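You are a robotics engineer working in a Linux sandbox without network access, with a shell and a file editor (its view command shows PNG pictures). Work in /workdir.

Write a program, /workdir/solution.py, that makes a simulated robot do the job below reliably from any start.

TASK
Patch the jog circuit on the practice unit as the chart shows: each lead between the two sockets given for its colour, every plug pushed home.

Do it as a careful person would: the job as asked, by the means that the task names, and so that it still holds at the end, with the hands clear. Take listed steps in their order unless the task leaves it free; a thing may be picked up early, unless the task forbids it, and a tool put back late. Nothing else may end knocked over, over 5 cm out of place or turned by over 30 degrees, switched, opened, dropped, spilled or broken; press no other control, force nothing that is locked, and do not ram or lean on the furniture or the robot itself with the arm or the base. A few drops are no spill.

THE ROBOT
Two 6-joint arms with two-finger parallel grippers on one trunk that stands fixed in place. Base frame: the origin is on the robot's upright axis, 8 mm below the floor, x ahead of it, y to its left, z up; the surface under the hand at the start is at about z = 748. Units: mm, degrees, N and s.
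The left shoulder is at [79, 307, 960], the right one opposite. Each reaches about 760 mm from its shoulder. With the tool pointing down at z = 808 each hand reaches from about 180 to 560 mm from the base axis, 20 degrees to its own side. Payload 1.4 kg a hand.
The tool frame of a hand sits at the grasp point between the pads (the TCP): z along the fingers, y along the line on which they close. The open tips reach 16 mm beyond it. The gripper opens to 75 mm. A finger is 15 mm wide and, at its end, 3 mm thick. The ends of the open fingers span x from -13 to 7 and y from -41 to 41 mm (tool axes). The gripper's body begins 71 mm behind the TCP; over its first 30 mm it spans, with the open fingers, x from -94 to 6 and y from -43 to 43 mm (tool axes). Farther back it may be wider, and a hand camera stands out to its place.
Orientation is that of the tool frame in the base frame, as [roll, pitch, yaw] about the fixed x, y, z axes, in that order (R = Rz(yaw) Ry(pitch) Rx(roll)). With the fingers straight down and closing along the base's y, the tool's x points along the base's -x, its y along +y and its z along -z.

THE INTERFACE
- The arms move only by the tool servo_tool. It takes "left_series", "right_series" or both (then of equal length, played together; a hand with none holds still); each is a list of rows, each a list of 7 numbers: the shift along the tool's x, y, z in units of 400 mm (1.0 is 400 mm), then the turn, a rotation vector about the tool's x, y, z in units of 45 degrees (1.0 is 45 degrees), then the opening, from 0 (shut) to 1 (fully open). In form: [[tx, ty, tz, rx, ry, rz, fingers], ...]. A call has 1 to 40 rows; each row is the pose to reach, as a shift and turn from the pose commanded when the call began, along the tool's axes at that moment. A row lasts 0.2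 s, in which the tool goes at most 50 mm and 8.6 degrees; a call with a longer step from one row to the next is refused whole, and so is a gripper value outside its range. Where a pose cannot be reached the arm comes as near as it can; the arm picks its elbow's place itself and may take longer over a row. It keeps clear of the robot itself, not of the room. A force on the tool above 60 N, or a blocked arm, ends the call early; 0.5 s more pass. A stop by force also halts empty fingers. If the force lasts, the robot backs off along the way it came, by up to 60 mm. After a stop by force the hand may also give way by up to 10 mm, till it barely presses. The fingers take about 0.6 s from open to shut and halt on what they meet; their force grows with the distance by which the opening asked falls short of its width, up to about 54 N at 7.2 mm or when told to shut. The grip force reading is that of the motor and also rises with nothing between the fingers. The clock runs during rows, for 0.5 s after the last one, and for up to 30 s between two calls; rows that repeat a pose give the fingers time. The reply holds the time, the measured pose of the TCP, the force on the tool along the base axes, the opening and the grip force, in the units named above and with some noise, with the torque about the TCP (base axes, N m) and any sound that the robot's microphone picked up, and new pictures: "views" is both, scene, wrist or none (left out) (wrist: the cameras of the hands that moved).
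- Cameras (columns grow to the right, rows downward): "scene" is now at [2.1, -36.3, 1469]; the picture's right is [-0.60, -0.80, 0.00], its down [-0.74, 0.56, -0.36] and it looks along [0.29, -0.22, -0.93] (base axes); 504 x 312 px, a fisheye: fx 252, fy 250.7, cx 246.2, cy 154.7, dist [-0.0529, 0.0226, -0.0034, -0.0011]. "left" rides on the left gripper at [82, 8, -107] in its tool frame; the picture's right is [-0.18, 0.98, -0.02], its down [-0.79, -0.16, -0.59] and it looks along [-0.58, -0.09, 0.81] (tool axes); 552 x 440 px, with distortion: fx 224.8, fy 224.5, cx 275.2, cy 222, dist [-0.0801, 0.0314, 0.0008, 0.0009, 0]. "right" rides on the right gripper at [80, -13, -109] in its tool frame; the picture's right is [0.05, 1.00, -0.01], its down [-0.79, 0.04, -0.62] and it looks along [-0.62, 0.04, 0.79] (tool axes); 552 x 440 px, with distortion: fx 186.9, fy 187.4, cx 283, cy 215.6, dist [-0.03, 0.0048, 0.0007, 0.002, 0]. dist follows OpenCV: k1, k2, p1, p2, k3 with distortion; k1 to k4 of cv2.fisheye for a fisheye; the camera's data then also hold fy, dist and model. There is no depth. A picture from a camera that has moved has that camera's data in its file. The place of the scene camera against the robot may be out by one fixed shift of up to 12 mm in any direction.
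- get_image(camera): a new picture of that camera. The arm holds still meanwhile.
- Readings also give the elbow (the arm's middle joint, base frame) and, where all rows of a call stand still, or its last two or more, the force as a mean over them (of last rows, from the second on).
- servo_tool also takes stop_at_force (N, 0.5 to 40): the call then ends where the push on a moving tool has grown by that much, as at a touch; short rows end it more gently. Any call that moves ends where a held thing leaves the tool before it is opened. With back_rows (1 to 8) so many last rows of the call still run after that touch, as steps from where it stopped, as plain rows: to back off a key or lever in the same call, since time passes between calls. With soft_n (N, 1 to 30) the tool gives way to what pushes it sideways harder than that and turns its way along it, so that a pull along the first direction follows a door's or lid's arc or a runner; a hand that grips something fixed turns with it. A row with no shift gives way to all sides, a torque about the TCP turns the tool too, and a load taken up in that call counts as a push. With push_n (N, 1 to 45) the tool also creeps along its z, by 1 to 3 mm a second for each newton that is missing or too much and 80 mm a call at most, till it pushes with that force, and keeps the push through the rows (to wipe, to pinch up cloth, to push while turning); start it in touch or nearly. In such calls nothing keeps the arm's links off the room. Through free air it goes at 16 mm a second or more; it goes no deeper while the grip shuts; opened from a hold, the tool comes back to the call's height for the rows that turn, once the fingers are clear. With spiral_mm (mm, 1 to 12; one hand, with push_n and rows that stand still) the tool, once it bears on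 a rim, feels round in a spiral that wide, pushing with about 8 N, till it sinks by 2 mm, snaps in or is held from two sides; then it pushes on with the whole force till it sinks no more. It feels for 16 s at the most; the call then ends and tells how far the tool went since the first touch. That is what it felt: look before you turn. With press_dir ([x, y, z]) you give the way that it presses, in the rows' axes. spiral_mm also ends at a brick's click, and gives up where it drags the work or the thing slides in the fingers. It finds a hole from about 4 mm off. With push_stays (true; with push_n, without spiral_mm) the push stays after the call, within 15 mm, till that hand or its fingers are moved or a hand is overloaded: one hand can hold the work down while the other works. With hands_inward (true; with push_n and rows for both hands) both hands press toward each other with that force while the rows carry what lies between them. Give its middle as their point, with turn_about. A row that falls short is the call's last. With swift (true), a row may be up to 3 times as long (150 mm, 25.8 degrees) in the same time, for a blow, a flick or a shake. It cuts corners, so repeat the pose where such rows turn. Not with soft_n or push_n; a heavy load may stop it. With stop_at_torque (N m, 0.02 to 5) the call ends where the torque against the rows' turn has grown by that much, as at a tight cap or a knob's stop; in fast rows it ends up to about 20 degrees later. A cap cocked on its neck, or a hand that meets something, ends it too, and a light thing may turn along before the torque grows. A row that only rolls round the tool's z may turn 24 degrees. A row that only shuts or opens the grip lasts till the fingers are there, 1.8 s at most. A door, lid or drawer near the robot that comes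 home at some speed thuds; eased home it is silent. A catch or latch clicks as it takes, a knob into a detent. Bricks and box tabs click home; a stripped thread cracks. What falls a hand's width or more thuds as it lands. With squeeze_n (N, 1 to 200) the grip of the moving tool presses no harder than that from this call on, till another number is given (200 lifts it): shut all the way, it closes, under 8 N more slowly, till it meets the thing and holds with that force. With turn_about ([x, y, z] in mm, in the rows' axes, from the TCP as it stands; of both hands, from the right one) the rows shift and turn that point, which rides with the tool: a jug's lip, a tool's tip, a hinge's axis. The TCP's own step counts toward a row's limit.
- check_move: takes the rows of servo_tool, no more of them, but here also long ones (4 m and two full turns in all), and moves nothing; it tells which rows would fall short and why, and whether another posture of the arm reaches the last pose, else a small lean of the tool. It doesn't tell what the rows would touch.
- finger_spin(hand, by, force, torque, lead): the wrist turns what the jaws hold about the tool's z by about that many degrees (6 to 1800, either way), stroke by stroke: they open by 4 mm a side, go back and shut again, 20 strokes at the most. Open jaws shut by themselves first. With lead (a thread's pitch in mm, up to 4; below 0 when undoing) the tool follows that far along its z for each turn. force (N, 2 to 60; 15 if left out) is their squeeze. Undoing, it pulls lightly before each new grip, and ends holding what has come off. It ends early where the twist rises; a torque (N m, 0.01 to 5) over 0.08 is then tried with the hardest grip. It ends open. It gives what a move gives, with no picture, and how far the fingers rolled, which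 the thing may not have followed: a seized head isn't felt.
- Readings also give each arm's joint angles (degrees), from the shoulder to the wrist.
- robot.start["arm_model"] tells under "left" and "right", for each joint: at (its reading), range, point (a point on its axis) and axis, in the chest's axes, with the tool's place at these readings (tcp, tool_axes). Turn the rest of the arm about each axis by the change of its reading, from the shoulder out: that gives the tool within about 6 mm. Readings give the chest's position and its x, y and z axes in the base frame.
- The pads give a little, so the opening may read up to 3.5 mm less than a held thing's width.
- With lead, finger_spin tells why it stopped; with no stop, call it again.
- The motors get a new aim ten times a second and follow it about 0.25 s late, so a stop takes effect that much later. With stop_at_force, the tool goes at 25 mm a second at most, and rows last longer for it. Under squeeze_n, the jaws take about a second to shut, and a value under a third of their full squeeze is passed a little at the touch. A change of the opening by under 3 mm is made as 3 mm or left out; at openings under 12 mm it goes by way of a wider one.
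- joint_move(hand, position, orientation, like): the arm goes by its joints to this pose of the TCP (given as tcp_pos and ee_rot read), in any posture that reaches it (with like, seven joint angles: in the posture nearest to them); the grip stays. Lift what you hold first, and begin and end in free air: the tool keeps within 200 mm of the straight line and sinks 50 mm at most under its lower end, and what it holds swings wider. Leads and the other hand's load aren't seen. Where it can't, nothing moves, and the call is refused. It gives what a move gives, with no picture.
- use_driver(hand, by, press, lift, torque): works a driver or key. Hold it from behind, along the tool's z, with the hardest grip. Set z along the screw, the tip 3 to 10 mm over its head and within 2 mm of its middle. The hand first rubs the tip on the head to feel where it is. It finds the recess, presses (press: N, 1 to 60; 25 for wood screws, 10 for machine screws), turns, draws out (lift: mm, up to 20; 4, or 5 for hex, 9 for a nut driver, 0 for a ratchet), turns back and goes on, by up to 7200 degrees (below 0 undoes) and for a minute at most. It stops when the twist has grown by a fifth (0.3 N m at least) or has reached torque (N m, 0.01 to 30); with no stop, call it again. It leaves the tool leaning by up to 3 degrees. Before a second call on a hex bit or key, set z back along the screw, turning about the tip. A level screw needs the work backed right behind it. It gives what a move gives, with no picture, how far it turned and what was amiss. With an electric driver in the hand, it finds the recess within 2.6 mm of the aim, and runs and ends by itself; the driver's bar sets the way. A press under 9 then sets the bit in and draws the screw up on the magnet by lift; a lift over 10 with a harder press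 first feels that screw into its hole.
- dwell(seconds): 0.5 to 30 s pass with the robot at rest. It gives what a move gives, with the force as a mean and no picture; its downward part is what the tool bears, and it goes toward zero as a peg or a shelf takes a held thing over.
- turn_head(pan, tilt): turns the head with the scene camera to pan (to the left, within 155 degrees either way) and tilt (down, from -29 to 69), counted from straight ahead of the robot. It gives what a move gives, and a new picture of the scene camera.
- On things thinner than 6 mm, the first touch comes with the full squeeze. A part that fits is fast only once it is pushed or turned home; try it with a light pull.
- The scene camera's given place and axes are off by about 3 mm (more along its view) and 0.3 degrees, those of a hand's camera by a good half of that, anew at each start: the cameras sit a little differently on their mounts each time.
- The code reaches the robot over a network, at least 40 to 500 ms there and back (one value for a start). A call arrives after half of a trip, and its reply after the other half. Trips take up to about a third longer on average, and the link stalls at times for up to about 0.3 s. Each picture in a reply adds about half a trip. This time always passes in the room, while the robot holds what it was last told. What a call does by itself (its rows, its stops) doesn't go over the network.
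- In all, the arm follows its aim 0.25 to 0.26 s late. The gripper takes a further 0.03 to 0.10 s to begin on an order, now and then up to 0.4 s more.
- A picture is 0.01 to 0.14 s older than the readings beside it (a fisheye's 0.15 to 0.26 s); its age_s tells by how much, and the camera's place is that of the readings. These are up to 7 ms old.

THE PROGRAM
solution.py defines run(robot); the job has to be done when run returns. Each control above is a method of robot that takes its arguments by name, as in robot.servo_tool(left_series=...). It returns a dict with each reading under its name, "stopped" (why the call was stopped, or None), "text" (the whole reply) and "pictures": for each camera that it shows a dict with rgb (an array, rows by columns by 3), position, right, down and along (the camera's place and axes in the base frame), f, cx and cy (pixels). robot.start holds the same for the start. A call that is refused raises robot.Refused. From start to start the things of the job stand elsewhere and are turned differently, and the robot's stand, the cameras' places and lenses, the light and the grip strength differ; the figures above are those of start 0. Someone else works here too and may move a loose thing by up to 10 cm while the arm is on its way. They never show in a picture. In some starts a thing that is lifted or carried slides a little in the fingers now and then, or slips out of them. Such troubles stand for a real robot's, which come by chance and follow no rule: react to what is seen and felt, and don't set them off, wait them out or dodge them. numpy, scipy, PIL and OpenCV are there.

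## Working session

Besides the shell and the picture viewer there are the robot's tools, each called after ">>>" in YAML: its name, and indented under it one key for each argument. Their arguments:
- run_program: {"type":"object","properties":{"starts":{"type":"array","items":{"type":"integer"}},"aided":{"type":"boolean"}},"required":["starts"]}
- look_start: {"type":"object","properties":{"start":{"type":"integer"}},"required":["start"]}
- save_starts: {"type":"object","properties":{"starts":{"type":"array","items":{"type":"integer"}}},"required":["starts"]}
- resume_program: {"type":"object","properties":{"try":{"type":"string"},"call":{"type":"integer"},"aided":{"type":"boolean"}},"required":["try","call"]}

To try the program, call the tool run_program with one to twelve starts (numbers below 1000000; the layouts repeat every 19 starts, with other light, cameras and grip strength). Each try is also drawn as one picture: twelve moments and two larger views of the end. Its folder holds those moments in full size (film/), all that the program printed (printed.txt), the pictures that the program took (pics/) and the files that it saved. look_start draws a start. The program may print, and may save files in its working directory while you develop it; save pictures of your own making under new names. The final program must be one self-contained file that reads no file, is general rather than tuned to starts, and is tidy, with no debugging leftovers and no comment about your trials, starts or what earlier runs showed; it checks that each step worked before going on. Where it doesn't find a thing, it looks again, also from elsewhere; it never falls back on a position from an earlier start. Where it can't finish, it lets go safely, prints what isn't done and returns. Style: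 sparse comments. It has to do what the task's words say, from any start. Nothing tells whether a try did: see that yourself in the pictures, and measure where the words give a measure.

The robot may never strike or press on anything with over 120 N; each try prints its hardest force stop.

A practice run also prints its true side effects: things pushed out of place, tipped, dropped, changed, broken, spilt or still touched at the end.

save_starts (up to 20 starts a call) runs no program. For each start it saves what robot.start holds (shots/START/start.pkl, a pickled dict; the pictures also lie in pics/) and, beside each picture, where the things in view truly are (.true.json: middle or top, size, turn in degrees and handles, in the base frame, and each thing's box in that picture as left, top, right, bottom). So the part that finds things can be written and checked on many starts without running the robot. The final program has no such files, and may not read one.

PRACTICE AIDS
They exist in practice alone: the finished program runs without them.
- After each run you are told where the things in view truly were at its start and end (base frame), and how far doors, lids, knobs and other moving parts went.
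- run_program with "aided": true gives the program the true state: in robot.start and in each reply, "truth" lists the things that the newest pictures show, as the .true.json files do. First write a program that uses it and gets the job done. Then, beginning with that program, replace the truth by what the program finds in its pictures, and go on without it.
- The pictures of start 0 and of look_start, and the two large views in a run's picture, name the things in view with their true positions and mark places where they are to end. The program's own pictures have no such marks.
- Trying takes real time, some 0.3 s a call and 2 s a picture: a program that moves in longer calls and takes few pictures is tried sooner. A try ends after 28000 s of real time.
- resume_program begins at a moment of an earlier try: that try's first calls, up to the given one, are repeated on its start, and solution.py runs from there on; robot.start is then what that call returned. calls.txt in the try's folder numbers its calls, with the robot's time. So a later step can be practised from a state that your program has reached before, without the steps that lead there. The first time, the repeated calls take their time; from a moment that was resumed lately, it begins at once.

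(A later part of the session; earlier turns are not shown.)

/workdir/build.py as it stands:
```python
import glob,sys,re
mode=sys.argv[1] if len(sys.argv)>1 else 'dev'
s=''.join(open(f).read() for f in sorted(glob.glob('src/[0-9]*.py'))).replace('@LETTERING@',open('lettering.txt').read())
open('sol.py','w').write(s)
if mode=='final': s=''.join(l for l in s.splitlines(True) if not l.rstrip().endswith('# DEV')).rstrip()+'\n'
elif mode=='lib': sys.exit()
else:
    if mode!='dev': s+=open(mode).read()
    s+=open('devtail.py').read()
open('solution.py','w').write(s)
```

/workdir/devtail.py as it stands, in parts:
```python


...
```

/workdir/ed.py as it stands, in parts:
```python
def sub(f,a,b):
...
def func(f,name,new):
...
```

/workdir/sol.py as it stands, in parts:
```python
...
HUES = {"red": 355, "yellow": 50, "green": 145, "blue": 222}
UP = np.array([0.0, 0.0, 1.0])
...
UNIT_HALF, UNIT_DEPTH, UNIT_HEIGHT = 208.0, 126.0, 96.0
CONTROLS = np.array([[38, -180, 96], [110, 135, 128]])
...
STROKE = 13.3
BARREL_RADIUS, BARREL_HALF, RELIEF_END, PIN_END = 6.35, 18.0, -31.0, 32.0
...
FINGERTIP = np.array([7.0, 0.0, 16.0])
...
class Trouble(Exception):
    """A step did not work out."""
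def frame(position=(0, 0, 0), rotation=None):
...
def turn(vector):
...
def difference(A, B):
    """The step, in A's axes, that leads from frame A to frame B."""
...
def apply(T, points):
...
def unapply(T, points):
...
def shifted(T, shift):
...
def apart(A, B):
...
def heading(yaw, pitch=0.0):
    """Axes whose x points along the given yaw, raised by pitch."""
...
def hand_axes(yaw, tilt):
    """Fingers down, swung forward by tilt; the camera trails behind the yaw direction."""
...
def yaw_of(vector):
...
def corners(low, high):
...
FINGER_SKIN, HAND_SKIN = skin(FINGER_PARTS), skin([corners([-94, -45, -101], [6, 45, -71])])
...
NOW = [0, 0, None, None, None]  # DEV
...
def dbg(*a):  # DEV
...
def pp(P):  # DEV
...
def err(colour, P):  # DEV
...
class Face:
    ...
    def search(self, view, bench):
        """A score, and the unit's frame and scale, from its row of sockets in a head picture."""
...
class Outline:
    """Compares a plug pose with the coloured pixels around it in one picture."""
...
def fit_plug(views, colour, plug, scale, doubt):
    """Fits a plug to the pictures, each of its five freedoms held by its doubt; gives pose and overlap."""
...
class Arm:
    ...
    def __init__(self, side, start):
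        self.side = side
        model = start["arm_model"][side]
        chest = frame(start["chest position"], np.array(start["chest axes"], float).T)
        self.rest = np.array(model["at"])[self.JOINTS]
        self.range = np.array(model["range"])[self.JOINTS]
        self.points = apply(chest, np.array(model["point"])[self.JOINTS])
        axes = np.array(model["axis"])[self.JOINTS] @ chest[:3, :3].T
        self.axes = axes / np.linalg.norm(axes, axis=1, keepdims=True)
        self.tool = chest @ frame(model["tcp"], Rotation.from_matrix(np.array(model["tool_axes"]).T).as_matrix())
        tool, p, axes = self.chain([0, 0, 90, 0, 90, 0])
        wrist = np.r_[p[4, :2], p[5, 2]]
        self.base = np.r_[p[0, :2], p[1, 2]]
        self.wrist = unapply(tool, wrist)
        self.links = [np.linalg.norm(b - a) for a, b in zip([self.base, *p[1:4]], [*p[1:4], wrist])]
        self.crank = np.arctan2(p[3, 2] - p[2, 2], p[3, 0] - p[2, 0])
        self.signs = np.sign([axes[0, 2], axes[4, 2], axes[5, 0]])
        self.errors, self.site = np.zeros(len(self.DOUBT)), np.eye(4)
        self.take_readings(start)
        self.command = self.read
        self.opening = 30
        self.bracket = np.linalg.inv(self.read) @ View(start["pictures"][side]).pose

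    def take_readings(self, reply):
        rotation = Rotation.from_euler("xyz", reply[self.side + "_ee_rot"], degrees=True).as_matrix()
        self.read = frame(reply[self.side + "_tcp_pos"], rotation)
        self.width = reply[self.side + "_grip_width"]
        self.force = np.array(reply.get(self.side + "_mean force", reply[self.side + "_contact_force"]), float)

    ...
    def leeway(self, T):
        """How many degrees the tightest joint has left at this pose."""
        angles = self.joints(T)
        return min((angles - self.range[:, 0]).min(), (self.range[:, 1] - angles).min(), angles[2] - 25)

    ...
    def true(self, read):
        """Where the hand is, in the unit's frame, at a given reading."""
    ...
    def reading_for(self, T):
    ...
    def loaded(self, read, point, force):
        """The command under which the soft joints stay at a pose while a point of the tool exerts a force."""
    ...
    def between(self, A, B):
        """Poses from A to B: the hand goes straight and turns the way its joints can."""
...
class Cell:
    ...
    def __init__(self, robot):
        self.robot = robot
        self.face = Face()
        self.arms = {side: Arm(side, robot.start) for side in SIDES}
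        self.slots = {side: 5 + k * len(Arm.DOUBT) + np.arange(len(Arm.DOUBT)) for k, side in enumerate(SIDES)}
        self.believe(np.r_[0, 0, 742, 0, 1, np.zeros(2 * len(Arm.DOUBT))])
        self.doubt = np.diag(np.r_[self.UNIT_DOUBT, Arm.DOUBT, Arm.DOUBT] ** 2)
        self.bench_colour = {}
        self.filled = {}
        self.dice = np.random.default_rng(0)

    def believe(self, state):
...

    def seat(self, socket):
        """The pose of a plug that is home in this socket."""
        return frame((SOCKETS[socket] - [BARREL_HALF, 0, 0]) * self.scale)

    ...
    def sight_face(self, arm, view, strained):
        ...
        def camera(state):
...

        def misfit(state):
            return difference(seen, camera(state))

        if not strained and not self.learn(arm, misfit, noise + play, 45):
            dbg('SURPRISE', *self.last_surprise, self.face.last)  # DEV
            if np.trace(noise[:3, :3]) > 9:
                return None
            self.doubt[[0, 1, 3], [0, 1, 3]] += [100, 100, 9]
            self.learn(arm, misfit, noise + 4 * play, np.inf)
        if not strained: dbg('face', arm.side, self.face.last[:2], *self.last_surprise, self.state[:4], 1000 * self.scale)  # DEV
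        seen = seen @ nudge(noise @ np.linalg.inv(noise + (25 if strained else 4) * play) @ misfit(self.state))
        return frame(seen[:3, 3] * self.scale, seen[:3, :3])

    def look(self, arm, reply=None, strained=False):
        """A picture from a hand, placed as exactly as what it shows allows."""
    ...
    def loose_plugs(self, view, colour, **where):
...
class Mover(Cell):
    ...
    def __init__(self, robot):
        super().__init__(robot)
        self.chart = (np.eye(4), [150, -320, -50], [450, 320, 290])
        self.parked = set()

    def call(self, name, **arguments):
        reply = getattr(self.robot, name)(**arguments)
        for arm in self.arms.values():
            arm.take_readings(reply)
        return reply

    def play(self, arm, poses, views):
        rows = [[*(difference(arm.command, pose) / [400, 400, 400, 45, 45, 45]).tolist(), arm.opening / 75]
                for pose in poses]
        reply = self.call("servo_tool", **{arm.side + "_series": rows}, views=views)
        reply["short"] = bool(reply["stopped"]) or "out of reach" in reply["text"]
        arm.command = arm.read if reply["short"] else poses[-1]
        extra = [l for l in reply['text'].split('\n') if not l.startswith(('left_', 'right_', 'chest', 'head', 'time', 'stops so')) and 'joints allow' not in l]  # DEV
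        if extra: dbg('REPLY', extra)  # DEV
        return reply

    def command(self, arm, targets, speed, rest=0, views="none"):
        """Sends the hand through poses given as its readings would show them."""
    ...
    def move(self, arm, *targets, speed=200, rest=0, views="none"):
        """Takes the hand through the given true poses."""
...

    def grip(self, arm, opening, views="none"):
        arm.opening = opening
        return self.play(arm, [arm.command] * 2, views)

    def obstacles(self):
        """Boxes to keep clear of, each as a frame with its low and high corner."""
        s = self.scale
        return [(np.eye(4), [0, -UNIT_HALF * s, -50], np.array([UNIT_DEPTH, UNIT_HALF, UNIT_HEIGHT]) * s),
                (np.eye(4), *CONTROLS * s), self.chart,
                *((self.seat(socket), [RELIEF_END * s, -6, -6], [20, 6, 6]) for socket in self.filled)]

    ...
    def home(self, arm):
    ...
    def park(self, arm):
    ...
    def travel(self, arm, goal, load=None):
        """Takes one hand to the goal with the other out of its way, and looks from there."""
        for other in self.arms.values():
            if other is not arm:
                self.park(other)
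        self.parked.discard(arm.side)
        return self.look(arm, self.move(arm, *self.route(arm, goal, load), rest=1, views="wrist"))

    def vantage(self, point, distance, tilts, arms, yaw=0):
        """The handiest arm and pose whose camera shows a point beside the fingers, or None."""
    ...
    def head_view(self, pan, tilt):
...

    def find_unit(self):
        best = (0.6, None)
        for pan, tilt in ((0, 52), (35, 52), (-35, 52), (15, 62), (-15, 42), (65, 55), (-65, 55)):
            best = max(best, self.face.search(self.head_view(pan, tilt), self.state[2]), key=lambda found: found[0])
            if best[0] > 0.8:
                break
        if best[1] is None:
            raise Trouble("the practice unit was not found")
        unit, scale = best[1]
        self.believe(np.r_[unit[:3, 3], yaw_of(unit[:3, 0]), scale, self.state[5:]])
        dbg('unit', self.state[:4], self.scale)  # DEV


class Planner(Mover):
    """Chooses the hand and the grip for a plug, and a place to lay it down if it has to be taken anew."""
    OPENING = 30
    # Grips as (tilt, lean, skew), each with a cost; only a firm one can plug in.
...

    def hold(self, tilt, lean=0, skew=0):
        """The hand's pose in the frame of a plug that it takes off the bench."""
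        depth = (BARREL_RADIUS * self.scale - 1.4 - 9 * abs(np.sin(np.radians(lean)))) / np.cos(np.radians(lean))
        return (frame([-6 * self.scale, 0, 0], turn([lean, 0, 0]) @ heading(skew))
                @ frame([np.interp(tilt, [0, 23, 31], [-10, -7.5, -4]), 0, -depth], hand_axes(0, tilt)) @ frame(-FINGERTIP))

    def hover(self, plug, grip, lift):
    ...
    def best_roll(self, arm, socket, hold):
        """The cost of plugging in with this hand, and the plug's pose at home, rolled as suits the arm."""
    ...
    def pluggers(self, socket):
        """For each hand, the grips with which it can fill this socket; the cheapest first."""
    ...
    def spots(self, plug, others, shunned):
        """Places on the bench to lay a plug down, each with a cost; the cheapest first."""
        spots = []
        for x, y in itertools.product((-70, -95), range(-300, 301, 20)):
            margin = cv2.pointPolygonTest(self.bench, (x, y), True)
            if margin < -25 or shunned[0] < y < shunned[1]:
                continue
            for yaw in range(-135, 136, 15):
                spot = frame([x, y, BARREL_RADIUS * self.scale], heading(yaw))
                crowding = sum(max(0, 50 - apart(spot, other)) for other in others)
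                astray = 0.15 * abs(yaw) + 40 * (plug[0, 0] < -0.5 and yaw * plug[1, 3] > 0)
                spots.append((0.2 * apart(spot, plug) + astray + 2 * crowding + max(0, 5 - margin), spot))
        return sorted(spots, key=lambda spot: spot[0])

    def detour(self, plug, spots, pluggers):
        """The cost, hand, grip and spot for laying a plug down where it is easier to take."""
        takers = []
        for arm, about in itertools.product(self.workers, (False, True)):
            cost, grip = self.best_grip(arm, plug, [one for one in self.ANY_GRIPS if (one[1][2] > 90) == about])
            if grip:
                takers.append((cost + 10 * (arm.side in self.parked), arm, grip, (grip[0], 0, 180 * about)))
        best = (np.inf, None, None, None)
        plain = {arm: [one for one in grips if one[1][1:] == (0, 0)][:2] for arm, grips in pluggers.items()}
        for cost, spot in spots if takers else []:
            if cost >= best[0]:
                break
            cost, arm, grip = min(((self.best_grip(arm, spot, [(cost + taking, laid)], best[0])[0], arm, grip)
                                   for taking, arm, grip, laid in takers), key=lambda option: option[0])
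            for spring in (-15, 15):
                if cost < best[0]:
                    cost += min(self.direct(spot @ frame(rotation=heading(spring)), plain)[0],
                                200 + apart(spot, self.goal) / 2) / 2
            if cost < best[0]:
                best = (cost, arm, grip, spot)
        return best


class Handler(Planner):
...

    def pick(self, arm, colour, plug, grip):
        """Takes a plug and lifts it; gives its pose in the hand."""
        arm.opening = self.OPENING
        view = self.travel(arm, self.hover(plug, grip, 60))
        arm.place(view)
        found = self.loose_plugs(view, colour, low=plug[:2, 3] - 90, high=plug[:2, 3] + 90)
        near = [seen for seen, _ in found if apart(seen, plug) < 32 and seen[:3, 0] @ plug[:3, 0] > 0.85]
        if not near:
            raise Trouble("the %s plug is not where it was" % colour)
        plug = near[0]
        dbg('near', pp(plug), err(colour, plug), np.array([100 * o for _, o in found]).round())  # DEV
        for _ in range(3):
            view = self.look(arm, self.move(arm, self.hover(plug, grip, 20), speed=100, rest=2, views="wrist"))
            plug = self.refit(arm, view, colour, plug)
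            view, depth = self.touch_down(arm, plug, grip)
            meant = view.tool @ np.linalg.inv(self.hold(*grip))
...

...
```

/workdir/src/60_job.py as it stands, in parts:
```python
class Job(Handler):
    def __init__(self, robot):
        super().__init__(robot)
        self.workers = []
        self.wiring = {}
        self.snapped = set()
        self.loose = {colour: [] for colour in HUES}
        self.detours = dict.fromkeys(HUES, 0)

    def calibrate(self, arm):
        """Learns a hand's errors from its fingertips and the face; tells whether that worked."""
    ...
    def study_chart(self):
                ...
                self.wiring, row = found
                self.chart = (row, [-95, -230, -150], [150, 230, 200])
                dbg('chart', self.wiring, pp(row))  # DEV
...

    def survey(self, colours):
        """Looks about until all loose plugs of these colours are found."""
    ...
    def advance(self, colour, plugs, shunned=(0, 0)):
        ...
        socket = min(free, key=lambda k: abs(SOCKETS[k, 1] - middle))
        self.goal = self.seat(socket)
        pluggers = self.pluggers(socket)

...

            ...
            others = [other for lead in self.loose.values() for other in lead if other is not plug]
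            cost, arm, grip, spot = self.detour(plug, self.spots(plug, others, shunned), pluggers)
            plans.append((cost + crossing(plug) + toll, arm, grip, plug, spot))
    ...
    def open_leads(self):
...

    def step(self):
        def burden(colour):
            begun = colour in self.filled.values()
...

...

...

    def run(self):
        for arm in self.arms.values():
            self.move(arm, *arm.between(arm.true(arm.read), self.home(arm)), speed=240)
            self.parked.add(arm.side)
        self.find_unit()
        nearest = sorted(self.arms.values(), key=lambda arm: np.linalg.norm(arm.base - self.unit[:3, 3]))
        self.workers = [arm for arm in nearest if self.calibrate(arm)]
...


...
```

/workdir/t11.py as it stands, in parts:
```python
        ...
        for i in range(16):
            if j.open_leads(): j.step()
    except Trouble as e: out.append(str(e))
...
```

View /workdir/v/m.png

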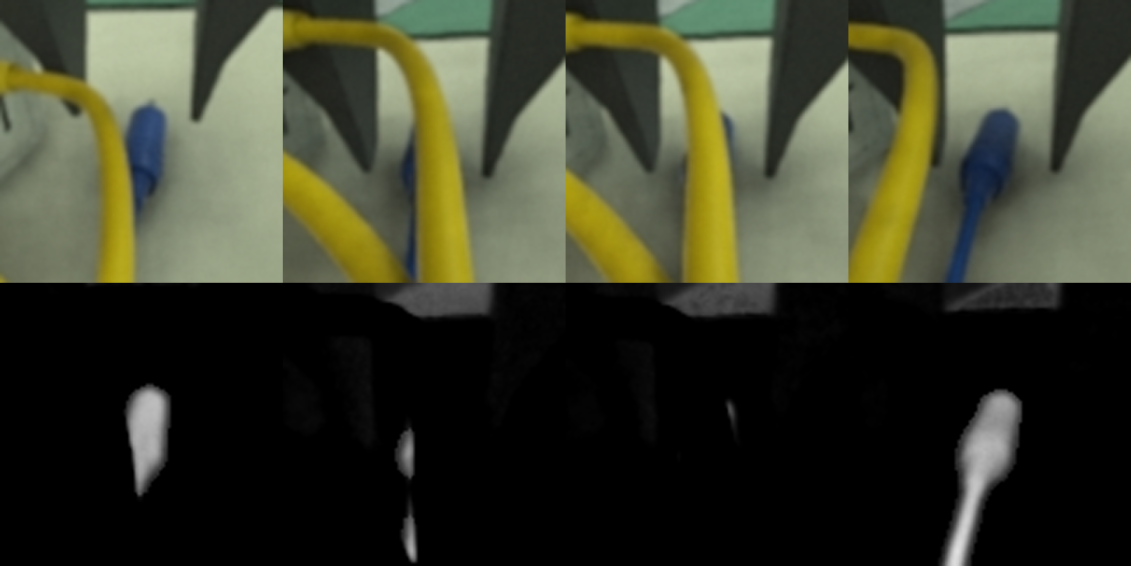

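```bash
cd /workdir; cp -r src src_v1; cat > src/55_hands.py <<'E'
class Handler(Planner):
    """Picks plugs up, lays them down and plugs them in."""
    # Pushes in N, each with a sideways and an upward sway; the slack one tells if the socket has caught the pin.
    PUSHES = [(0, 0, 0), (5, 0, 0), (10, 0, 0), (15, 0, 1), (19, 1, 0), (-2, 5, 0), (20, 0, 3), (24, 3, 0),
              (27, 0, 4), (30, 3, 0), (33, 0, 5), (37, 4, 0), (41, 0, 5)]

    def pick(self, arm, colour, plug, grip):
        """Takes a plug and lifts it; gives its pose in the hand."""
        arm.opening = self.OPENING
        view = self.travel(arm, self.hover(plug, grip, 60))
        arm.place(view)
        found = self.loose_plugs(view, colour, low=plug[:2, 3] - 90, high=plug[:2, 3] + 90)
        near = [seen for seen, _ in found if apart(seen, plug) < 32 and seen[:3, 0] @ plug[:3, 0] > 0.85]
        if not near and Outline(view, colour, plug, self.scale).visible > 0.75:
            raise Trouble("the %s plug is not where it was" % colour)
        plug = near[0] if near else plug
        dbg('near', pp(plug), err(colour, plug), np.array([100 * o for _, o in found]).round())  # DEV
        for _ in range(3):
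            view = self.look(arm, self.move(arm, self.hover(plug, grip, 20), speed=100, rest=2, views="wrist"))
            plug = self.refit(arm, view, colour, plug)
            view, touched = self.touch_down(arm, plug, grip)
            meant = view.tool @ np.linalg.inv(self.hold(*grip))
            plug = self.refit(arm, view, colour, shifted(plug, UP * (meant - plug)[2, 3] * touched))
            dbg('down', meant[2, 3] - BARREL_RADIUS * self.scale, arm.force, unapply(meant, plug[:3, 3]))  # DEV
            if (abs(unapply(meant, plug[:3, 3])) < [3, 5, 4]).all():
                break
        arm.origin = view.tool
        self.grip(arm, 0)
        dbg('shut', arm.width, arm.force)  # DEV
        self.check_grip(arm, colour)
        view = self.look(arm, self.move(arm, self.hover(plug, grip, 35), speed=80, rest=1, views="wrist"))
        return self.in_hand(arm, view, colour, np.linalg.inv(arm.origin) @ plug)

    def refit(self, arm, view, colour, plug):
        """The plug as a closer picture shows it, unless something hides it there."""
        arm.place(view)
        seen, overlap = fit_plug([view], colour, plug, self.scale, [10, 10, 0.01, 20, 0.03])
        dbg('fit', pp(seen), err(colour, seen), overlap, Outline(view, colour, seen, self.scale, 2).visible)  # DEV
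        return seen if overlap > 0.7 and Outline(view, colour, seen, self.scale, 2).visible > 0.7 else plug

    def touch_down(self, arm, plug, grip):
        """Lowers the fingers around a plug; gives the view from there and whether they bear on the bench."""
        self.move(arm, self.hover(plug, grip, 16), self.hover(plug, grip, 7), speed=40, rest=2)
        free = arm.force[2]
        for depth in range(1, 11, 2):
            self.move(arm, self.hover(plug, grip, -depth), speed=30, rest=2)
            if arm.force[2] - free > 3:
                break
        view = self.look(arm, strained=True)
        arm.place(view)
        return view, arm.force[2] - free > 3

    def check_grip(self, arm, colour):
        if not 8.5 < arm.width / self.scale < 14:
            raise Trouble("the %s plug is not in the fingers" % colour)

    def in_hand(self, arm, view, colour, held):
        """The plug's pose between the pads; a picture shows all of it but its distance from the camera."""
        self.check_grip(arm, colour)
        axis = held[:3, 0] * [1, 0, 1] / np.hypot(held[0, 0], held[2, 0])
        across = np.array([0, np.sign(held[1, 1]), 0])
        guess = view.tool @ frame(held[:3, 3] * [1, 0, 1], np.c_[axis, across, np.cross(axis, across)])
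        plug, overlap = fit_plug([view], colour, guess, self.scale, [0.3, 0.3, 1, 1, 0.2])
        ray = (guess - view.pose)[:3, 3] / apart(guess, view.pose)
        plug = shifted(plug, ray * (ray @ (guess - plug)[:3, 3]))
        dbg('in hand', difference(guess, plug), overlap, pp(plug), err(colour, plug), arm.width)  # DEV
        return np.linalg.inv(view.tool) @ (plug if overlap > 0.6 else guess)

    def load(self, held):
        return apply(held, np.linspace([-20, 0, -3], [PIN_END, 0, 0], 4) * self.scale)

    def set_down(self, arm, goal):
        self.command(arm, [arm.reading_for(goal)], 50, 1)
        self.grip(arm, 24)
        self.command(arm, [shifted(arm.command, 45 * UP)], 100)

    def lay_down(self, arm, colour, held, spot):
        goal = min((spot @ frame(rotation=heading(yaw)) @ np.linalg.inv(held) for yaw in (0, -8, 8, -16, 16)),
                   key=lambda T: max(0, 6 - arm.leeway(T)))
        self.travel(arm, shifted(goal, 30 * UP), self.load(held))
        self.check_grip(arm, colour)
        self.set_down(arm, shifted(goal, UP * max(0, -apply(goal, FINGER_SKIN)[:, 2].min())))

    def let_go(self, arm):
        """Puts back whatever a hand still holds."""
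        if arm.opening > 0:
            return
        here = goal = arm.true(arm.command)
        if arm.width > 2:
            goal = arm.origin
            try:
                if apart(here, goal) > 40:
                    self.travel(arm, shifted(goal, 35 * UP), self.load(np.linalg.inv(self.hold(31))))
            except Trouble:
                here = arm.true(arm.command)
                goal = shifted(here, UP * (goal - here)[2, 3])
        self.set_down(arm, goal)

    def align(self, arm, view, goal):
        """Steers the hand by the face until it is at the goal; gives the last view."""
        for _ in range(4):
            if not view.anchored or apart(view.tool, goal) < 1:
                break
            step = np.linalg.inv(view.tool) @ goal
            view = self.look(arm, self.move(arm, arm.true(arm.command) @ step, speed=50, rest=2, views="wrist"))
        if not view.anchored or apart(view.tool, goal) > 5:
            raise Trouble("the %s hand does not line up with the socket" % arm.side)
        return view

    def press(self, arm, view, held, seat):
        """Pushes a plug on with growing force; tells whether it snapped home and whether it is in at all."""
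        start, aim, pin = view.tool, arm.true(arm.command), apply(held, [PIN_END * self.scale, 0, 0])
        way, stroke = (seat - start @ held)[0, 3], STROKE * self.scale
        gone, trim, lead = np.zeros(3), np.zeros(3), (arm.true(arm.read) - start)[0, 3]

        def pushing(force, sway=(0, 0)):
            ahead = np.clip(gone[0], way - stroke + 1, way + 3) + 3
            load = trim + [force, sway[0], sway[1] - (self.dip + 0.1) * force]
            return arm.loaded(arm.reading_for(shifted(aim, [ahead, 0, 0])), pin, self.unit[:3, :3] @ load)

        for force, *sway in self.PUSHES:
            # The arm stops as blocked when it lags too far for long, so the hardest pushes are brief.
            steady = next(less for less in range(force, -9, -1) if apart(pushing(less), arm.reading_for(aim)) < 108)
            targets = [pushing(force, sway), pushing(force, -np.array(sway)), pushing(steady)]
            reply = self.command(arm, targets if force > 10 else targets[:1], 240 if force > 20 else 90 if force else 25,
                                 2, "wrist")
            view = self.look(arm, reply, strained=True)
            snapped = "snap" in reply["text"]
            slid = (arm.true(arm.read) - view.tool)[0, 3] - lead - 0.22 * steady
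            dbg('press', force, stroke - way + (view.tool - start)[0, 3], (view.tool - start)[:3, 3], difference(start, view.tool)[3:], view.anchored, slid, steady, -arm.force @ self.unit[:3, :3], snapped, err(self.colour, view.tool @ held))  # DEV
            if view.anchored and slid > -10:
                gone = (view.tool - start)[:3, 3]
            if slid > 5:
                dbg('NOTE slid')  # DEV
                self.dip = min(self.dip + 0.12, 0.55)
                self.unsettle()
            if snapped or reply["short"] or not view.anchored or not -10 < slid < 5 or np.hypot(*gone[1:]) > 6.5:
                break
            exerted = -arm.force @ self.unit[:3, :3]
            if force > 5:
                trim = np.clip(trim - 0.4 * np.array([0, exerted[1], exerted[2] + self.dip * exerted[0]]), -6, 6)
        self.command(arm, [arm.reading_for(shifted(aim, np.clip(gone + [1, 0, 0], -8, [way + 8, 8, 8])))], 150, 1)
        return snapped, snapped or (force >= 20 and np.hypot(*gone[1:]) < 6.5 and way - gone[0] < stroke / 2)

    def leave(self, arm, colour, socket, snapped):
        """Lets go of a plug in its socket and sees how it sits."""
        self.filled[socket] = colour
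        self.unseated.add(socket)
        if snapped:
            self.snapped.add(socket)
        self.grip(arm, 24)
        here = arm.true(arm.command)
        self.judge(self.look(arm, self.move(arm, shifted(here, [-4, 0, 25]), shifted(here, [-10, 0, 55]), speed=90,
                                            rest=2, views="wrist")), socket)

    def judge(self, view, socket):
        """Notes whether a plug is home; gives how far it stands out, or None if it doesn't show."""
        seat = self.seat(socket)
        plug, overlap = fit_plug([view], self.filled[socket], seat, self.scale, [8, 0.5, 0.1, 2, 0.5])
        dbg('seated', socket, difference(seat, plug), overlap, view.anchored, err(self.filled[socket], seat))  # DEV
        gap = (seat - plug)[0, 3]
        if not view.anchored or overlap < 0.65 or not -6 < gap < STROKE + 3:
            return None
        if gap > (2.5 if socket in self.snapped else 1):
            self.unseated.add(socket)
        else:
            self.unseated.discard(socket)
        return gap

    def insert(self, arm, colour, held, socket):
        _, seat = self.best_roll(arm, socket, np.linalg.inv(held))
        self.colour = colour  # DEV

        def before(gap, offset):
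            return shifted(seat, [-STROKE * self.scale - gap, *offset]) @ np.linalg.inv(held)

        view = self.travel(arm, before(20, (0, 20)), self.load(held))
        for offset in ((0, 0), (0, 3), (0, -3), (3, 0), (-3, 0), (0, 7), (0, -7)):
            held = self.in_hand(arm, view, colour, held)
            snapped, entered = self.press(arm, self.align(arm, view, before(6, offset)), held, seat)
            if entered:
                return self.leave(arm, colour, socket, snapped)
            here = arm.true(arm.command)
            view = self.look(arm, self.move(arm, shifted(here, (before(12, offset) - here)[:3, 3] * [1, 0, 0]),
                                            speed=50, rest=2, views="wrist"), strained=True)
            if view.anchored and (view.tool - before(-4, offset))[0, 3] > 0:
                return self.leave(arm, colour, socket, False)
        raise Trouble("the %s plug doesn't find its socket" % colour)

    def push_home(self, socket, gap):
        """Takes a new grip on a plug that stands out of its socket and presses again."""
        colour = self.filled[socket]
        self.colour = colour  # DEV
        _, arm, tilt = min(((grips[0][0], arm, grips[0][1][0]) for arm, grips in self.pluggers(socket).items()),
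                           key=lambda option: option[0])
        dbg('PLAN', colour, socket, [0], arm.side, (tilt, 0, 0), pp(self.seat(socket)), False)  # DEV
        hold = shifted(self.hold(tilt), [-1, 0, -1])
        _, seat = self.best_roll(arm, socket, hold)
        goal = shifted(seat @ hold, [-max(gap, 0), 0, 0])
        arm.opening = 26
        view = self.align(arm, self.travel(arm, shifted(goal, [-8, 0, 45])), shifted(goal, [-2, 0, 20]))
        self.align(arm, view, goal)
        arm.origin = arm.true(arm.command)
        view = self.look(arm, self.grip(arm, 0, "wrist"), strained=True)
        self.check_grip(arm, colour)
        snapped, _ = self.press(arm, view, np.linalg.inv(hold), seat)
        self.leave(arm, colour, socket, snapped)


E
python3 - <<'E'
from ed import *
sub('30',"angles[2] - 25)","(angles[2] - 30) / 1.5)")
sub('30',"        self.command = self.read\n        self.opening = 30\n","        self.command, self.adrift = self.read, False\n        self.opening, self.origin = 30, None\n")
sub('30',"        self.width = reply[self.side + \"_grip_width\"]\n","        self.width, self.angles = reply[self.side + \"_grip_width\"], reply[self.side + \"_joint angles\"]\n")
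sub('40',"        self.filled = {}\n","        self.filled, self.unseated, self.snapped = {}, set(), set()\n")
sub('40',"            self.doubt[[0, 1, 3], [0, 1, 3]] += [100, 100, 9]\n","            self.unsettle()\n")
sub('40',"    def seat(self, socket):",'''    def unsettle(self):
        """Allows for the unit having been shifted."""
        self.doubt[[0, 1, 3], [0, 1, 3]] += [400, 400, 25]

    def seat(self, socket):''')
func('45','call','''
    def call(self, name, **arguments):
        try:
            reply = getattr(self.robot, name)(**arguments)
        except self.robot.Refused as refusal:
            raise Trouble("%s was refused: %s" % (name, refusal)) from refusal
        for arm in self.arms.values():
            arm.take_readings(reply)
        return reply
''')
sub('45','''        arm.command = arm.read if reply["short"] else poses[-1]
''','''        arm.command = arm.read if reply["short"] else poses[-1]
        arm.adrift |= reply["short"]
''')
sub('45',"    def grip(self, arm, opening",'''    def settle(self, arm):
        """Makes the commanded pose known again after a move that ended early."""
        if arm.adrift:
            pose, arm.adrift = arm.read, False
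            angles = Rotation.from_matrix(pose[:3, :3]).as_euler("xyz", degrees=True)
            reply = self.call("joint_move", hand=arm.side, position=pose[:3, 3].tolist(), orientation=angles.tolist(),
                              like=list(arm.angles))
            arm.command = arm.read if reply["stopped"] else pose
            dbg('NOTE settle', difference(pose, arm.read))  # DEV

    def grip(self, arm, opening''')
sub('45',"(np.eye(4), *CONTROLS * s), self.chart,","(np.eye(4), *CONTROLS * s), chart,")
sub('45','''        s = self.scale
        return [(np''','''        s, chart = self.scale, (np.eye(4), [150, -320, -50], [450, 320, 290])
        if self.chart is not None:
            chart = (np.linalg.inv(self.unit) @ self.chart, [-95, -230, -150], [150, 230, 200])
        return [(np''')
sub('45',"self.chart = (np.eye(4), [150, -320, -50], [450, 320, 290])\n        self.parked","self.chart = None\n        self.parked")
sub('45',"            self.parked.add(arm.side)\n","            self.parked.add(arm.side)\n            self.settle(arm)\n")
sub('45','''            if other is not arm:
                self.park(other)''','''            if other is not arm or (arm.adrift and load is None):
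                self.park(other)''')
func('45','find_unit','''
    def find_unit(self):
        """The unit's frame and scale as the head sees them."""
        best = (0.6, None)
        ahead = yaw_of(self.state[:2])
        for pan, tilt in ((0, 52), (35, 52), (-35, 52), (15, 62), (-15, 42), (65, 55), (-65, 55)):
            view = self.head_view(ahead + pan, tilt)
            best = max(best, self.face.search(view, self.state[2]), key=lambda found: found[0])
            if best[0] > 0.8:
                break
        if best[1] is None:
            raise Trouble("the practice unit was not found")
        unit, scale = best[1]
        self.believe(np.r_[unit[:3, 3], yaw_of(unit[:3, 0]), scale, self.state[5:]])
        dbg('unit', self.state[:4], self.scale)  # DEV
''')
sub('50',"cv2.pointPolygonTest(self.bench, (x, y), True)","cv2.pointPolygonTest(self.bench, apply(self.unit, [x, y, 0])[:2].tolist(), True)")
sub('50',"def detour(self, plug, spots, pluggers):","def detour(self, plug, spots, socket, pluggers):")
sub('50',"apart(spot, self.goal)","apart(spot, self.seat(socket))")
sub('50','''        return (frame([-6 * self.scale, 0, 0], turn([lean, 0, 0]) @ heading(skew))
                @ frame([np.interp(tilt, [0, 23, 31], [-10, -7.5, -4]), 0, -depth], hand_axes(0, tilt)) @ frame(-FINGERTIP))''','''        tip = frame([np.interp(tilt, [0, 23, 31], [-10, -7.5, -4]), 0, -depth], hand_axes(0, tilt))
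        return frame([-6 * self.scale, 0, 0], turn([lean, 0, 0]) @ heading(skew)) @ tip @ frame(-FINGERTIP)''')
sub('50',"    def hold(self, tilt",'''    def __init__(self, robot):
        super().__init__(robot)
        self.workers, self.bench = [], None

    def hold(self, tilt''')
sub('55',"    def pick(self, arm",'''    def __init__(self, robot):
        super().__init__(robot)
        # The downward share of a push: enough to keep the unit in place, too little to jam the pin.
        self.dip = 0.22

    def pick(self, arm''')
sub('60','''        self.workers = []
        self.wiring = {}
        self.snapped = set()
''','''        self.wiring = {}
''')
sub('60',"self.chart = (row, [-95, -230, -150], [150, 230, 200])","self.chart = self.unit @ row")
sub('60',"        self.goal = self.seat(socket)\n","")
sub('60',"shunned), pluggers)","shunned), socket, pluggers)")
func('60','let_go','''
    def inspect(self, sockets):
        """Looks at plugs in their sockets, forgets those that are gone, and gives how far the others stand out."""
        gaps = {}
        for socket in sorted(sockets):
            for tilts, yaw in (((15, 28, 5), 0), ((28, 15), 25), ((5, 15), -25)):
                place = self.vantage(self.seat(socket)[:3, 3] - [0, 20, 0], 210, tilts, self.workers, yaw)
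                if socket in gaps or place is None:
                    continue
                place[0].opening = self.OPENING
                view = self.travel(*place)
                seen = {k: self.judge(view, k) for k in (socket, socket + 1) if k in sockets}
                gaps.update({k: gap for k, gap in seen.items() if gap is not None})
            if socket not in gaps:
                dbg('NOTE gone', socket)  # DEV
                del self.filled[socket]
                self.unseated.discard(socket)
                self.snapped.discard(socket)
        return gaps

    def prepare(self):
        for arm in self.arms.values():
            self.move(arm, *arm.between(arm.true(arm.read), self.home(arm)), speed=240)
            self.parked.add(arm.side)
        self.find_unit()
        nearest = sorted(self.arms.values(), key=lambda arm: np.linalg.norm(arm.base - self.unit[:3, 3]))
        self.workers = [arm for arm in nearest if self.calibrate(arm)]
        self.study_chart()
        self.survey(list(HUES))
        ground = [*corners([0, -UNIT_HALF, 0], [UNIT_DEPTH, UNIT_HALF, 0]) * self.scale,
                  *(plug[:3, 3] for lead in self.loose.values() for plug in lead)]
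        self.bench = cv2.convexHull(apply(self.unit, ground)[:, :2].astype(np.float32))

    def step(self):
        """Does the next thing that is due; tells whether the job is then seen to be done."""
        if self.bench is None:
            self.prepare()
        elif self.unseated:
            socket = min(self.unseated)
            gaps = self.inspect([socket])
            if socket in self.unseated:
                self.push_home(socket, gaps[socket])
                if socket in self.unseated:
                    raise Trouble("a %s plug doesn't go home" % self.filled[socket])
        elif self.open_leads():
            self.next_plug()
        else:
            self.inspect(list(self.filled))
            return not self.unseated and not self.open_leads()
        return False
''')
s=open('src/60_job.py').read()
s=s.replace("    def step(self):\n        def burden","    def next_plug(self):\n        def burden")
s=s[:s.index("    def run(self):")]+'''    def attempt(self, action, *arguments):
        try:
            return action(*arguments)
        except Trouble as trouble:
            dbg('TROUBLE', trouble)  # DEV
            self.setbacks.append(str(trouble))
            return None

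    def run(self):
        done = False
        for _ in range(50):
            done = self.attempt(self.step)
            for arm in self.arms.values():
                self.attempt(self.let_go, arm)
            if len(self.setbacks) >= 5 or NOW[1] > 1100: break  # DEV
            if done or len(self.setbacks) >= 20:
                break
        for arm in self.arms.values():
            self.attempt(self.park, arm)
        self.head_view(yaw_of(self.state[:3]), 55)  # DEV
        print(sorted(self.snapped), len(self.setbacks))  # DEV
        if done:
            print("All eight plugs are home.")
        else:
            undone = {*self.open_leads(), *(self.filled[socket] for socket in self.unseated)} if self.wiring else HUES
            print("Not done: %s. Last trouble: %s." % (", ".join("the %s lead" % colour for colour in sorted(undone))
                                                     or "the last check", ["none", *self.setbacks][-1]))


def run(robot):
    Job(robot).run()
'''
s=s.replace("        self.wiring = {}\n","        self.wiring, self.setbacks = {}, []\n")
open('src/60_job.py','w').write(s)
E
python3 build.py dev; sed -i 's/j.chart=(frame(\[280,0,90\]).*/j.chart=U@frame([280,0,90])/; s/j.step()/j.next_plug()/; s/^    j.bench=.*/    j.bench=cv2.convexHull(apply(U,[*corners([0,-UNIT_HALF,0],[UNIT_DEPTH,UNIT_HALF,0])*s,*(p[:3,3] for l in j.loose.values() for p in l)])[:,:2].astype(np.float32))/' t11.py; python3 t11.py | cut -c1-330; nproc
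```

```text
0 8 yR>7; yR>8; bR>3; bR(31,8,0)>1; rL(14,0,180)>-70,240,-105; rL>0; rL(28,13,180)>-70,240,-105; rL(37,0,0)>6; gR(14,0,180)>-70,-200,75; gR>9; gR(14,0,180)>-70,-220,75; gR>2; 
3 9 yL>7; yL(31,-8,-14)>8; bL>3; bL>1; rL(14,0,180)>-70,240,-60; rL>0; rL(14,0,180)>-70,240,-60; rL>6; gR(14,0,180)>-70,-220,105; gR>9; gR(28,0,180)>-70,-240,105; gR>2; 
6 9 yL>7; yL(31,-16,0)>8; bL>3; bL(31,0,14)>1; rL(14,0,180)>-70,280,-60; rL>0; rL(28,13,180)>-70,240,-60; rL>6; gR(14,-13,180)>-70,-260,105; gR>9; gR(14,0,180)>-70,-260,-45; gL>2; 
7 9 yR>7; yR(37,0,0)>8; bL>3; bL(31,8,-27)>1; rL(14,0,180)>-70,220,-75; rL>0; rL(14,0,180)>-70,220,-75; rL>6; gR(28,0,180)>-70,-220,105; gR>9; gR(28,-26,180)>-70,-220,105; gR>2; 
11 8 bL>3; bL(31,8,0)>1; yL>7; yL>8; rL(14,0,180)>-70,260,-60; rL>0; rL(14,0,180)>-70,260,-60; rL>6; gR(14,0,180)>-70,-180,105; gR>9; gR(14,0,180)>-70,-200,105; gR(37,0,0)>2; 
12 11 bL>3; bL(31,16,0)>1; yL>7; yL>8; rL(28,13,180)>-95,220,-60; rL>0; rL(28,0,180)>-70,240,-60; rL>6; gR(14,0,180)>-95,-180,120; gR>9; gL(28,26,158)>-95,0,60; gL>2; 
13 6 yL(14,0,0)>-95,220,0; bL>3; bL>1; yR>7; yR>8; rL(14,0,180)>-70,260,-105; rL>0; rL(14,0,180)>-70,260,-105; rL>6; gR(14,-13,180)>-70,-220,75; gR>9; gR(14,0,180)>-70,-220,75; gR>2; 
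14 8 bR>3; bR>1; yR>7; yR(26,-16,0)>8; rL(14,0,180)>-70,260,-105; rL>0; rL(14,0,180)>-70,260,-105; rL>6; gR(14,0,180)>-70,-200,75; gR>9; gR(14,0,180)>-70,-200,75; gR>2; 
15 8 bR(31,0,14)>3; bR>1; yR>7; yR(31,-8,0)>8; rL(28,13,180)>-70,240,-120; rL>0; rL(28,0,180)>-70,260,-120; rL>6; gR(28,0,180)>-95,-240,60; gR>9; gR(14,0,180)>-95,-280,45; gR>2; 
17 8 bL>3; bL>1; yL>7; yL(26,0,0)>8; rL(14,0,180)>-70,260,-90; rL>0; rL(14,0,180)>-70,260,-90; rL>6; gR(28,0,180)>-70,-220,90; gR>9; gR(14,0,180)>-70,-220,90; gR>2; 
18 7 bR(31,-8,0)>3; bR(0,-26,158)>-95,-100,-45; bR>1; yR>7; yR(23,0,0)>8; rR(23,-8,0)>0; rR(31,-16,-14)>6; gR(28,0,180)>-70,-200,75; gR(23,0,0)>9; gR(23,-16,27)>2; 
35 5 bL(14,0,0)>-95,-20,0; bL(14,0,0)>-95,-200,0; yL(31,0,-27)>7; yL(31,16,-27)>8; bL>3; bL(26,0,0)>1; rL(0,13,180)>-95,0,0; rL(26,0,0)>0; rL(0,0,180)>-95,0,0; rL>6; gL(26,16,0)>9; gL(14,0,0)>-70,-240,0; gL>2; 
2
```

>>> run_program:
  starts: [3,0,16,18]
  aided: true

```text
start 3: the program ran to its end; ended at 603 s after 280 calls; force stops 0; side effects: none; picture: runs/014_start3/film.png
truly, at the start (base frame, mm): red practice lead middle [589.0, 452.0, 735.0]; red practice plug middle [470.0, 396.0, 739.0], turned 106.0 degrees; red practice plug middle [456.0, 444.0, 739.0], turned 106.0 degrees; yellow practice lead middle [397.0, 232.0, 735.0]; yellow practice plug middle [361.0, 360.0, 739.0], turned 5.0 degrees; yellow practice plug middle [411.0, 364.0, 739.0], turned 5.0 degrees; green practice lead middle [650.0, -199.0, 735.0]; green practice plug middle [530.0, -142.0, 739.0], turned -104.0 degrees; green practice plug middle [517.0, -191.0, 739.0], turned -104.0 degrees; blue practice lead middle [384.0, 41.0, 735.0]; blue practice plug middle [345.0, -86.0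, 739.0], turned -6.0 degrees; blue practice plug middle [395.0, -91.0, 739.0], turned -6.0 degrees; red coil middle [206.0, -489.0, 758.0], turned -177.0 degrees; practice unit middle [515.0, 123.0, 794.0], turned -90.0 degrees; practice stop button middle [530.0, 44.0, 836.0], slid to -0.0 (shut 0.0, open 3.0); practice start button middle [530.0, -34.0, 836.0], slid to -0.0 (shut 0.0, open 3.0)
truly, at the end (base frame, mm): red practice lead middle [382.0, 172.0, 759.0]; red practice plug middle [458.0, 297.0, 786.0], turned -86.0 degrees; red practice plug middle [471.0, 62.0, 785.0], turned -87.0 degrees; yellow practice lead middle [415.0, 47.0, 752.0]; yellow practice plug middle [479.0, 23.0, 786.0], turned -86.0 degrees; yellow practice plug middle [481.0, -16.0, 786.0], turned -87.0 degrees; green practice lead middle [650.0, -199.0, 735.0]; green practice plug middle [530.0, -142.0, 739.0], turned -104.0 degrees; green practice plug middle [517.0, -191.0, 739.0], turned -104.0 degrees; blue practice lead middle [406.0, 165.0, 767.0]; blue practice plug middle [468.0, 180.0, 786.0], turned 93.0 degrees; blue practice plug middle [464.0, 258.0, 786.0], turned 94.0 degrees; red coil middle [206.0, -489.0, 758.0], turned -177.0 degrees; folded blue work t-shirt middle [554.0, 650.0, 761.0], turned -91.0 degrees; folded blue work t-shirt middle [561.0, 641.0, 741.0], turned -94.0 degrees
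truly, parts that move: practice stop button slides from 0 (shut) to 3 (open) mm: -0 at the start, -0 to -0 on the way, -0 at the end; practice start button slides from 0 (shut) to 3 (open) mm: -0 at the start, -0 to -0 on the way, -0 at the end
[1, 3, 7, 8] 5
Not done: the green lead, the red lead. Last trouble: a red plug doesn't go home.

start 0: the program ran to its end; ended at 376 s after 168 calls; force stops 0; side effects: none; picture: runs/014_start0/film.png
truly, at the start (base frame, mm): red practice lead middle [665.0, 104.0, 750.0]; red practice plug middle [533.0, 101.0, 754.0], turned 80.0 degrees; red practice plug middle [541.0, 150.0, 754.0], turned 80.0 degrees; yellow practice lead middle [369.0, -19.0, 750.0]; yellow practice plug middle [364.0, 114.0, 754.0], turned -9.0 degrees; yellow practice plug middle [413.0, 106.0, 754.0], turned -9.0 degrees; green practice lead middle [639.0, -490.0, 750.0]; green practice plug middle [537.0, -404.0, 754.0], turned -119.0 degrees; green practice plug middle [513.0, -447.0, 754.0], turned -119.0 degrees; blue practice lead middle [370.0, -211.0, 750.0]; blue practice plug middle [362.0, -344.0, 754.0], turned 8.0 degrees; blue practice plug middle [412.0, -337.0, 754.0], turned 8.0 degrees; practice stop button middle [533.0, -222.0, 852.0], slid to -0.0 (shut 0.0, open 3.0); practice start button middle [531.0, -301.0, 852.0], slid to -0.0 (shut 0.0, open 3.0); practice unit middle [520.0, -143.0, 810.0], turned -92.0 degrees; folded blue work t-shirt middle [560.0, 385.0, 776.0], turned -91.0 degrees
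truly, at the end (base frame, mm): red practice lead middle [665.0, 104.0, 750.0]; red practice plug middle [533.0, 101.0, 754.0], turned 80.0 degrees; red practice plug middle [541.0, 150.0, 754.0], turned 80.0 degrees; yellow practice lead middle [336.0, -220.0, 768.0]; yellow practice plug middle [444.0, -239.0, 802.0], turned -91.0 degrees; yellow practice plug middle [443.0, -279.0, 802.0], turned -92.0 degrees; green practice lead middle [639.0, -490.0, 750.0]; green practice plug middle [537.0, -404.0, 754.0], turned -119.0 degrees; green practice plug middle [513.0, -447.0, 754.0], turned -119.0 degrees; blue practice lead middle [344.0, -158.0, 758.0]; blue practice plug middle [395.0, -307.0, 754.0], turned 22.0 degrees; red coil middle [152.0, -747.0, 774.0], turned 126.0 degrees; practice start button middle [531.0, -301.0, 852.0], slid to -0.0 (shut 0.0, open 3.0); folded blue work t-shirt middle [560.0, 385.0, 776.0], turned -91.0 degrees; practice stop button middle [533.0, -222.0, 852.0], slid to -0.0 (shut 0.0, open 3.0); folded blue work t-shirt middle [567.0, 376.0, 757.0], turned -94.0 degrees
truly, parts that move: practice stop button slides from 0 (shut) to 3 (open) mm: -0 at the start, -0 to -0 on the way, -0 at the end; practice start button slides from 0 (shut) to 3 (open) mm: -0 at the start, -0 to -0 on the way, -0 at the end
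[3, 7, 8] 5
Not done: the blue lead, the green lead, the red lead. Last trouble: the blue plug is not in the fingers.

start 16: the program ran to its end; ended at 486 s after 222 calls; force stops 2, the hardest at 65 N; side effects: none; picture: runs/014_start16/film.png
truly, at the start (base frame, mm): red practice lead middle [253.0, 672.0, 749.0]; red practice plug middle [243.0, 545.0, 753.0], turned 170.0 degrees; red practice plug middle [194.0, 554.0, 753.0], turned 170.0 degrees; yellow practice lead middle [316.0, 258.0, 749.0]; yellow practice plug middle [204.0, 328.0, 753.0], turned 49.0 degrees; yellow practice plug middle [240.0, 363.0, 753.0], turned 41.0 degrees; green practice lead middle [646.0, 261.0, 749.0]; green practice plug middle [545.0, 174.0, 753.0], turned -17.0 degrees; green practice plug middle [593.0, 160.0, 753.0], turned -17.0 degrees; blue practice lead middle [382.0, 279.0, 750.0]; blue practice plug middle [425.0, 159.0, 753.0], turned 30.0 degrees; red coil middle [610.0, -386.0, 773.0], turned -146.0 degrees; practice stop button middle [489.0, 379.0, 843.0], slid to -0.0 (shut 0.0, open 3.0); practice unit middle [421.0, 407.0, 804.0], turned -33.0 degrees; practice start button middle [550.0, 340.0, 843.0], slid to -0.0 (shut 0.0, open 3.0); wiring chart middle [594.0, 529.0, 882.0], turned -40.0 degrees
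truly, at the end (base frame, mm): red practice plug middle [194.0, 554.0, 753.0], turned 170.0 degrees; yellow practice lead middle [306.0, 194.0, 754.0]; yellow practice plug middle [230.0, 327.0, 753.0], turned 9.0 degrees; green practice lead middle [646.0, 261.0, 749.0]; blue practice lead middle [393.0, 257.0, 749.0]; practice unit middle [408.0, 400.0, 804.0], turned -41.0 degrees; wiring chart middle [603.0, 559.0, 882.0], turned -33.0 degrees; folded blue work t-shirt middle [47.0, 757.0, 775.0], turned -46.0 degrees; folded blue work t-shirt middle [59.0, 756.0, 756.0], turned -48.0 degrees
truly, parts that move: practice stop button slides from 0 (shut) to 3 (open) mm: -0 at the start, -0 to -0 on the way, -0 at the end; practice start button slides from 0 (shut) to 3 (open) mm: -0 at the start, -0 to -0 on the way, -0 at the end
[] 5
Not done: the blue lead, the green lead, the red lead, the yellow lead. Last trouble: the left hand does not line up with the socket.

start 18: the program ran to its end; ended at 40 s after 29 calls; force stops 0; side effects: none; picture: runs/014_start18/film.png
truly, at the start (base frame, mm): red practice lead middle [656.0, -237.0, 739.0]; red practice plug middle [574.0, -135.0, 742.0], turned 28.0 degrees; red practice plug middle [618.0, -111.0, 742.0], turned 28.0 degrees; yellow practice lead middle [312.0, -160.0, 726.0]; yellow practice plug middle [434.0, -114.0, 742.0], turned -83.0 degrees; yellow practice plug middle [440.0, -163.0, 742.0], turned -84.0 degrees; green practice lead middle [307.0, -602.0, 739.0]; green practice plug middle [215.0, -503.0, 742.0], turned -113.0 degrees; green practice plug middle [195.0, -549.0, 742.0], turned -113.0 degrees; blue practice lead middle [262.0, -280.0,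 739.0]; blue practice plug middle [181.0, -384.0, 742.0], turned -27.0 degrees; blue practice plug middle [226.0, -407.0, 742.0], turned -27.0 degrees; practice stop button middle [404.0, -469.0, 837.0], slid to -0.0 (shut 0.0, open 3.0); practice start button middle [356.0, -528.0, 837.0], slid to -0.0 (shut 0.0, open 3.0); practice unit middle [440.0, -400.0, 796.0], turned -129.0 degrees; wiring chart middle [580.0, -551.0, 866.0], turned -134.0 degrees
truly, at the end (base frame, mm): red practice lead middle [656.0, -237.0, 739.0]; red practice plug middle [574.0, -135.0, 742.0], turned 28.0 degrees; red practice plug middle [618.0, -111.0, 742.0], turned 28.0 degrees; yellow practice lead middle [312.0, -160.0, 726.0]; yellow practice plug middle [434.0, -114.0, 742.0], turned -83.0 degrees; yellow practice plug middle [440.0, -163.0, 742.0], turned -84.0 degrees; green practice lead middle [307.0, -602.0, 739.0]; green practice plug middle [215.0, -503.0, 742.0], turned -113.0 degrees; green practice plug middle [195.0, -549.0, 742.0], turned -113.0 degrees; blue practice lead middle [262.0, -280.0, 739.0]; blue practice plug middle [181.0, -384.0, 742.0], turned -27.0 degrees; blue practice plug middle [226.0, -407.0, 742.0], turned -27.0 degrees; practice start button middle [356.0, -528.0, 837.0], slid to -0.0 (shut 0.0, open 3.0); practice stop button middle [404.0, -469.0, 837.0], slid to -0.0 (shut 0.0, open 3.0); practice unit middle [440.0, -400.0, 796.0], turned -129.0 degrees; wiring chart middle [580.0, -551.0, 866.0], turned -134.0 degrees
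truly, parts that move: practice stop button slides from 0 (shut) to 3 (open) mm: -0 at the start, -0 to -0 on the way, -0 at the end; practice start button slides from 0 (shut) to 3 (open) mm: -0 at the start, -0 to -0 on the way, -0 at the end
[] 5
Not done: the blue lead, the green lead, the red lead, the yellow lead. Last trouble: the right hand did not get where it should.
```

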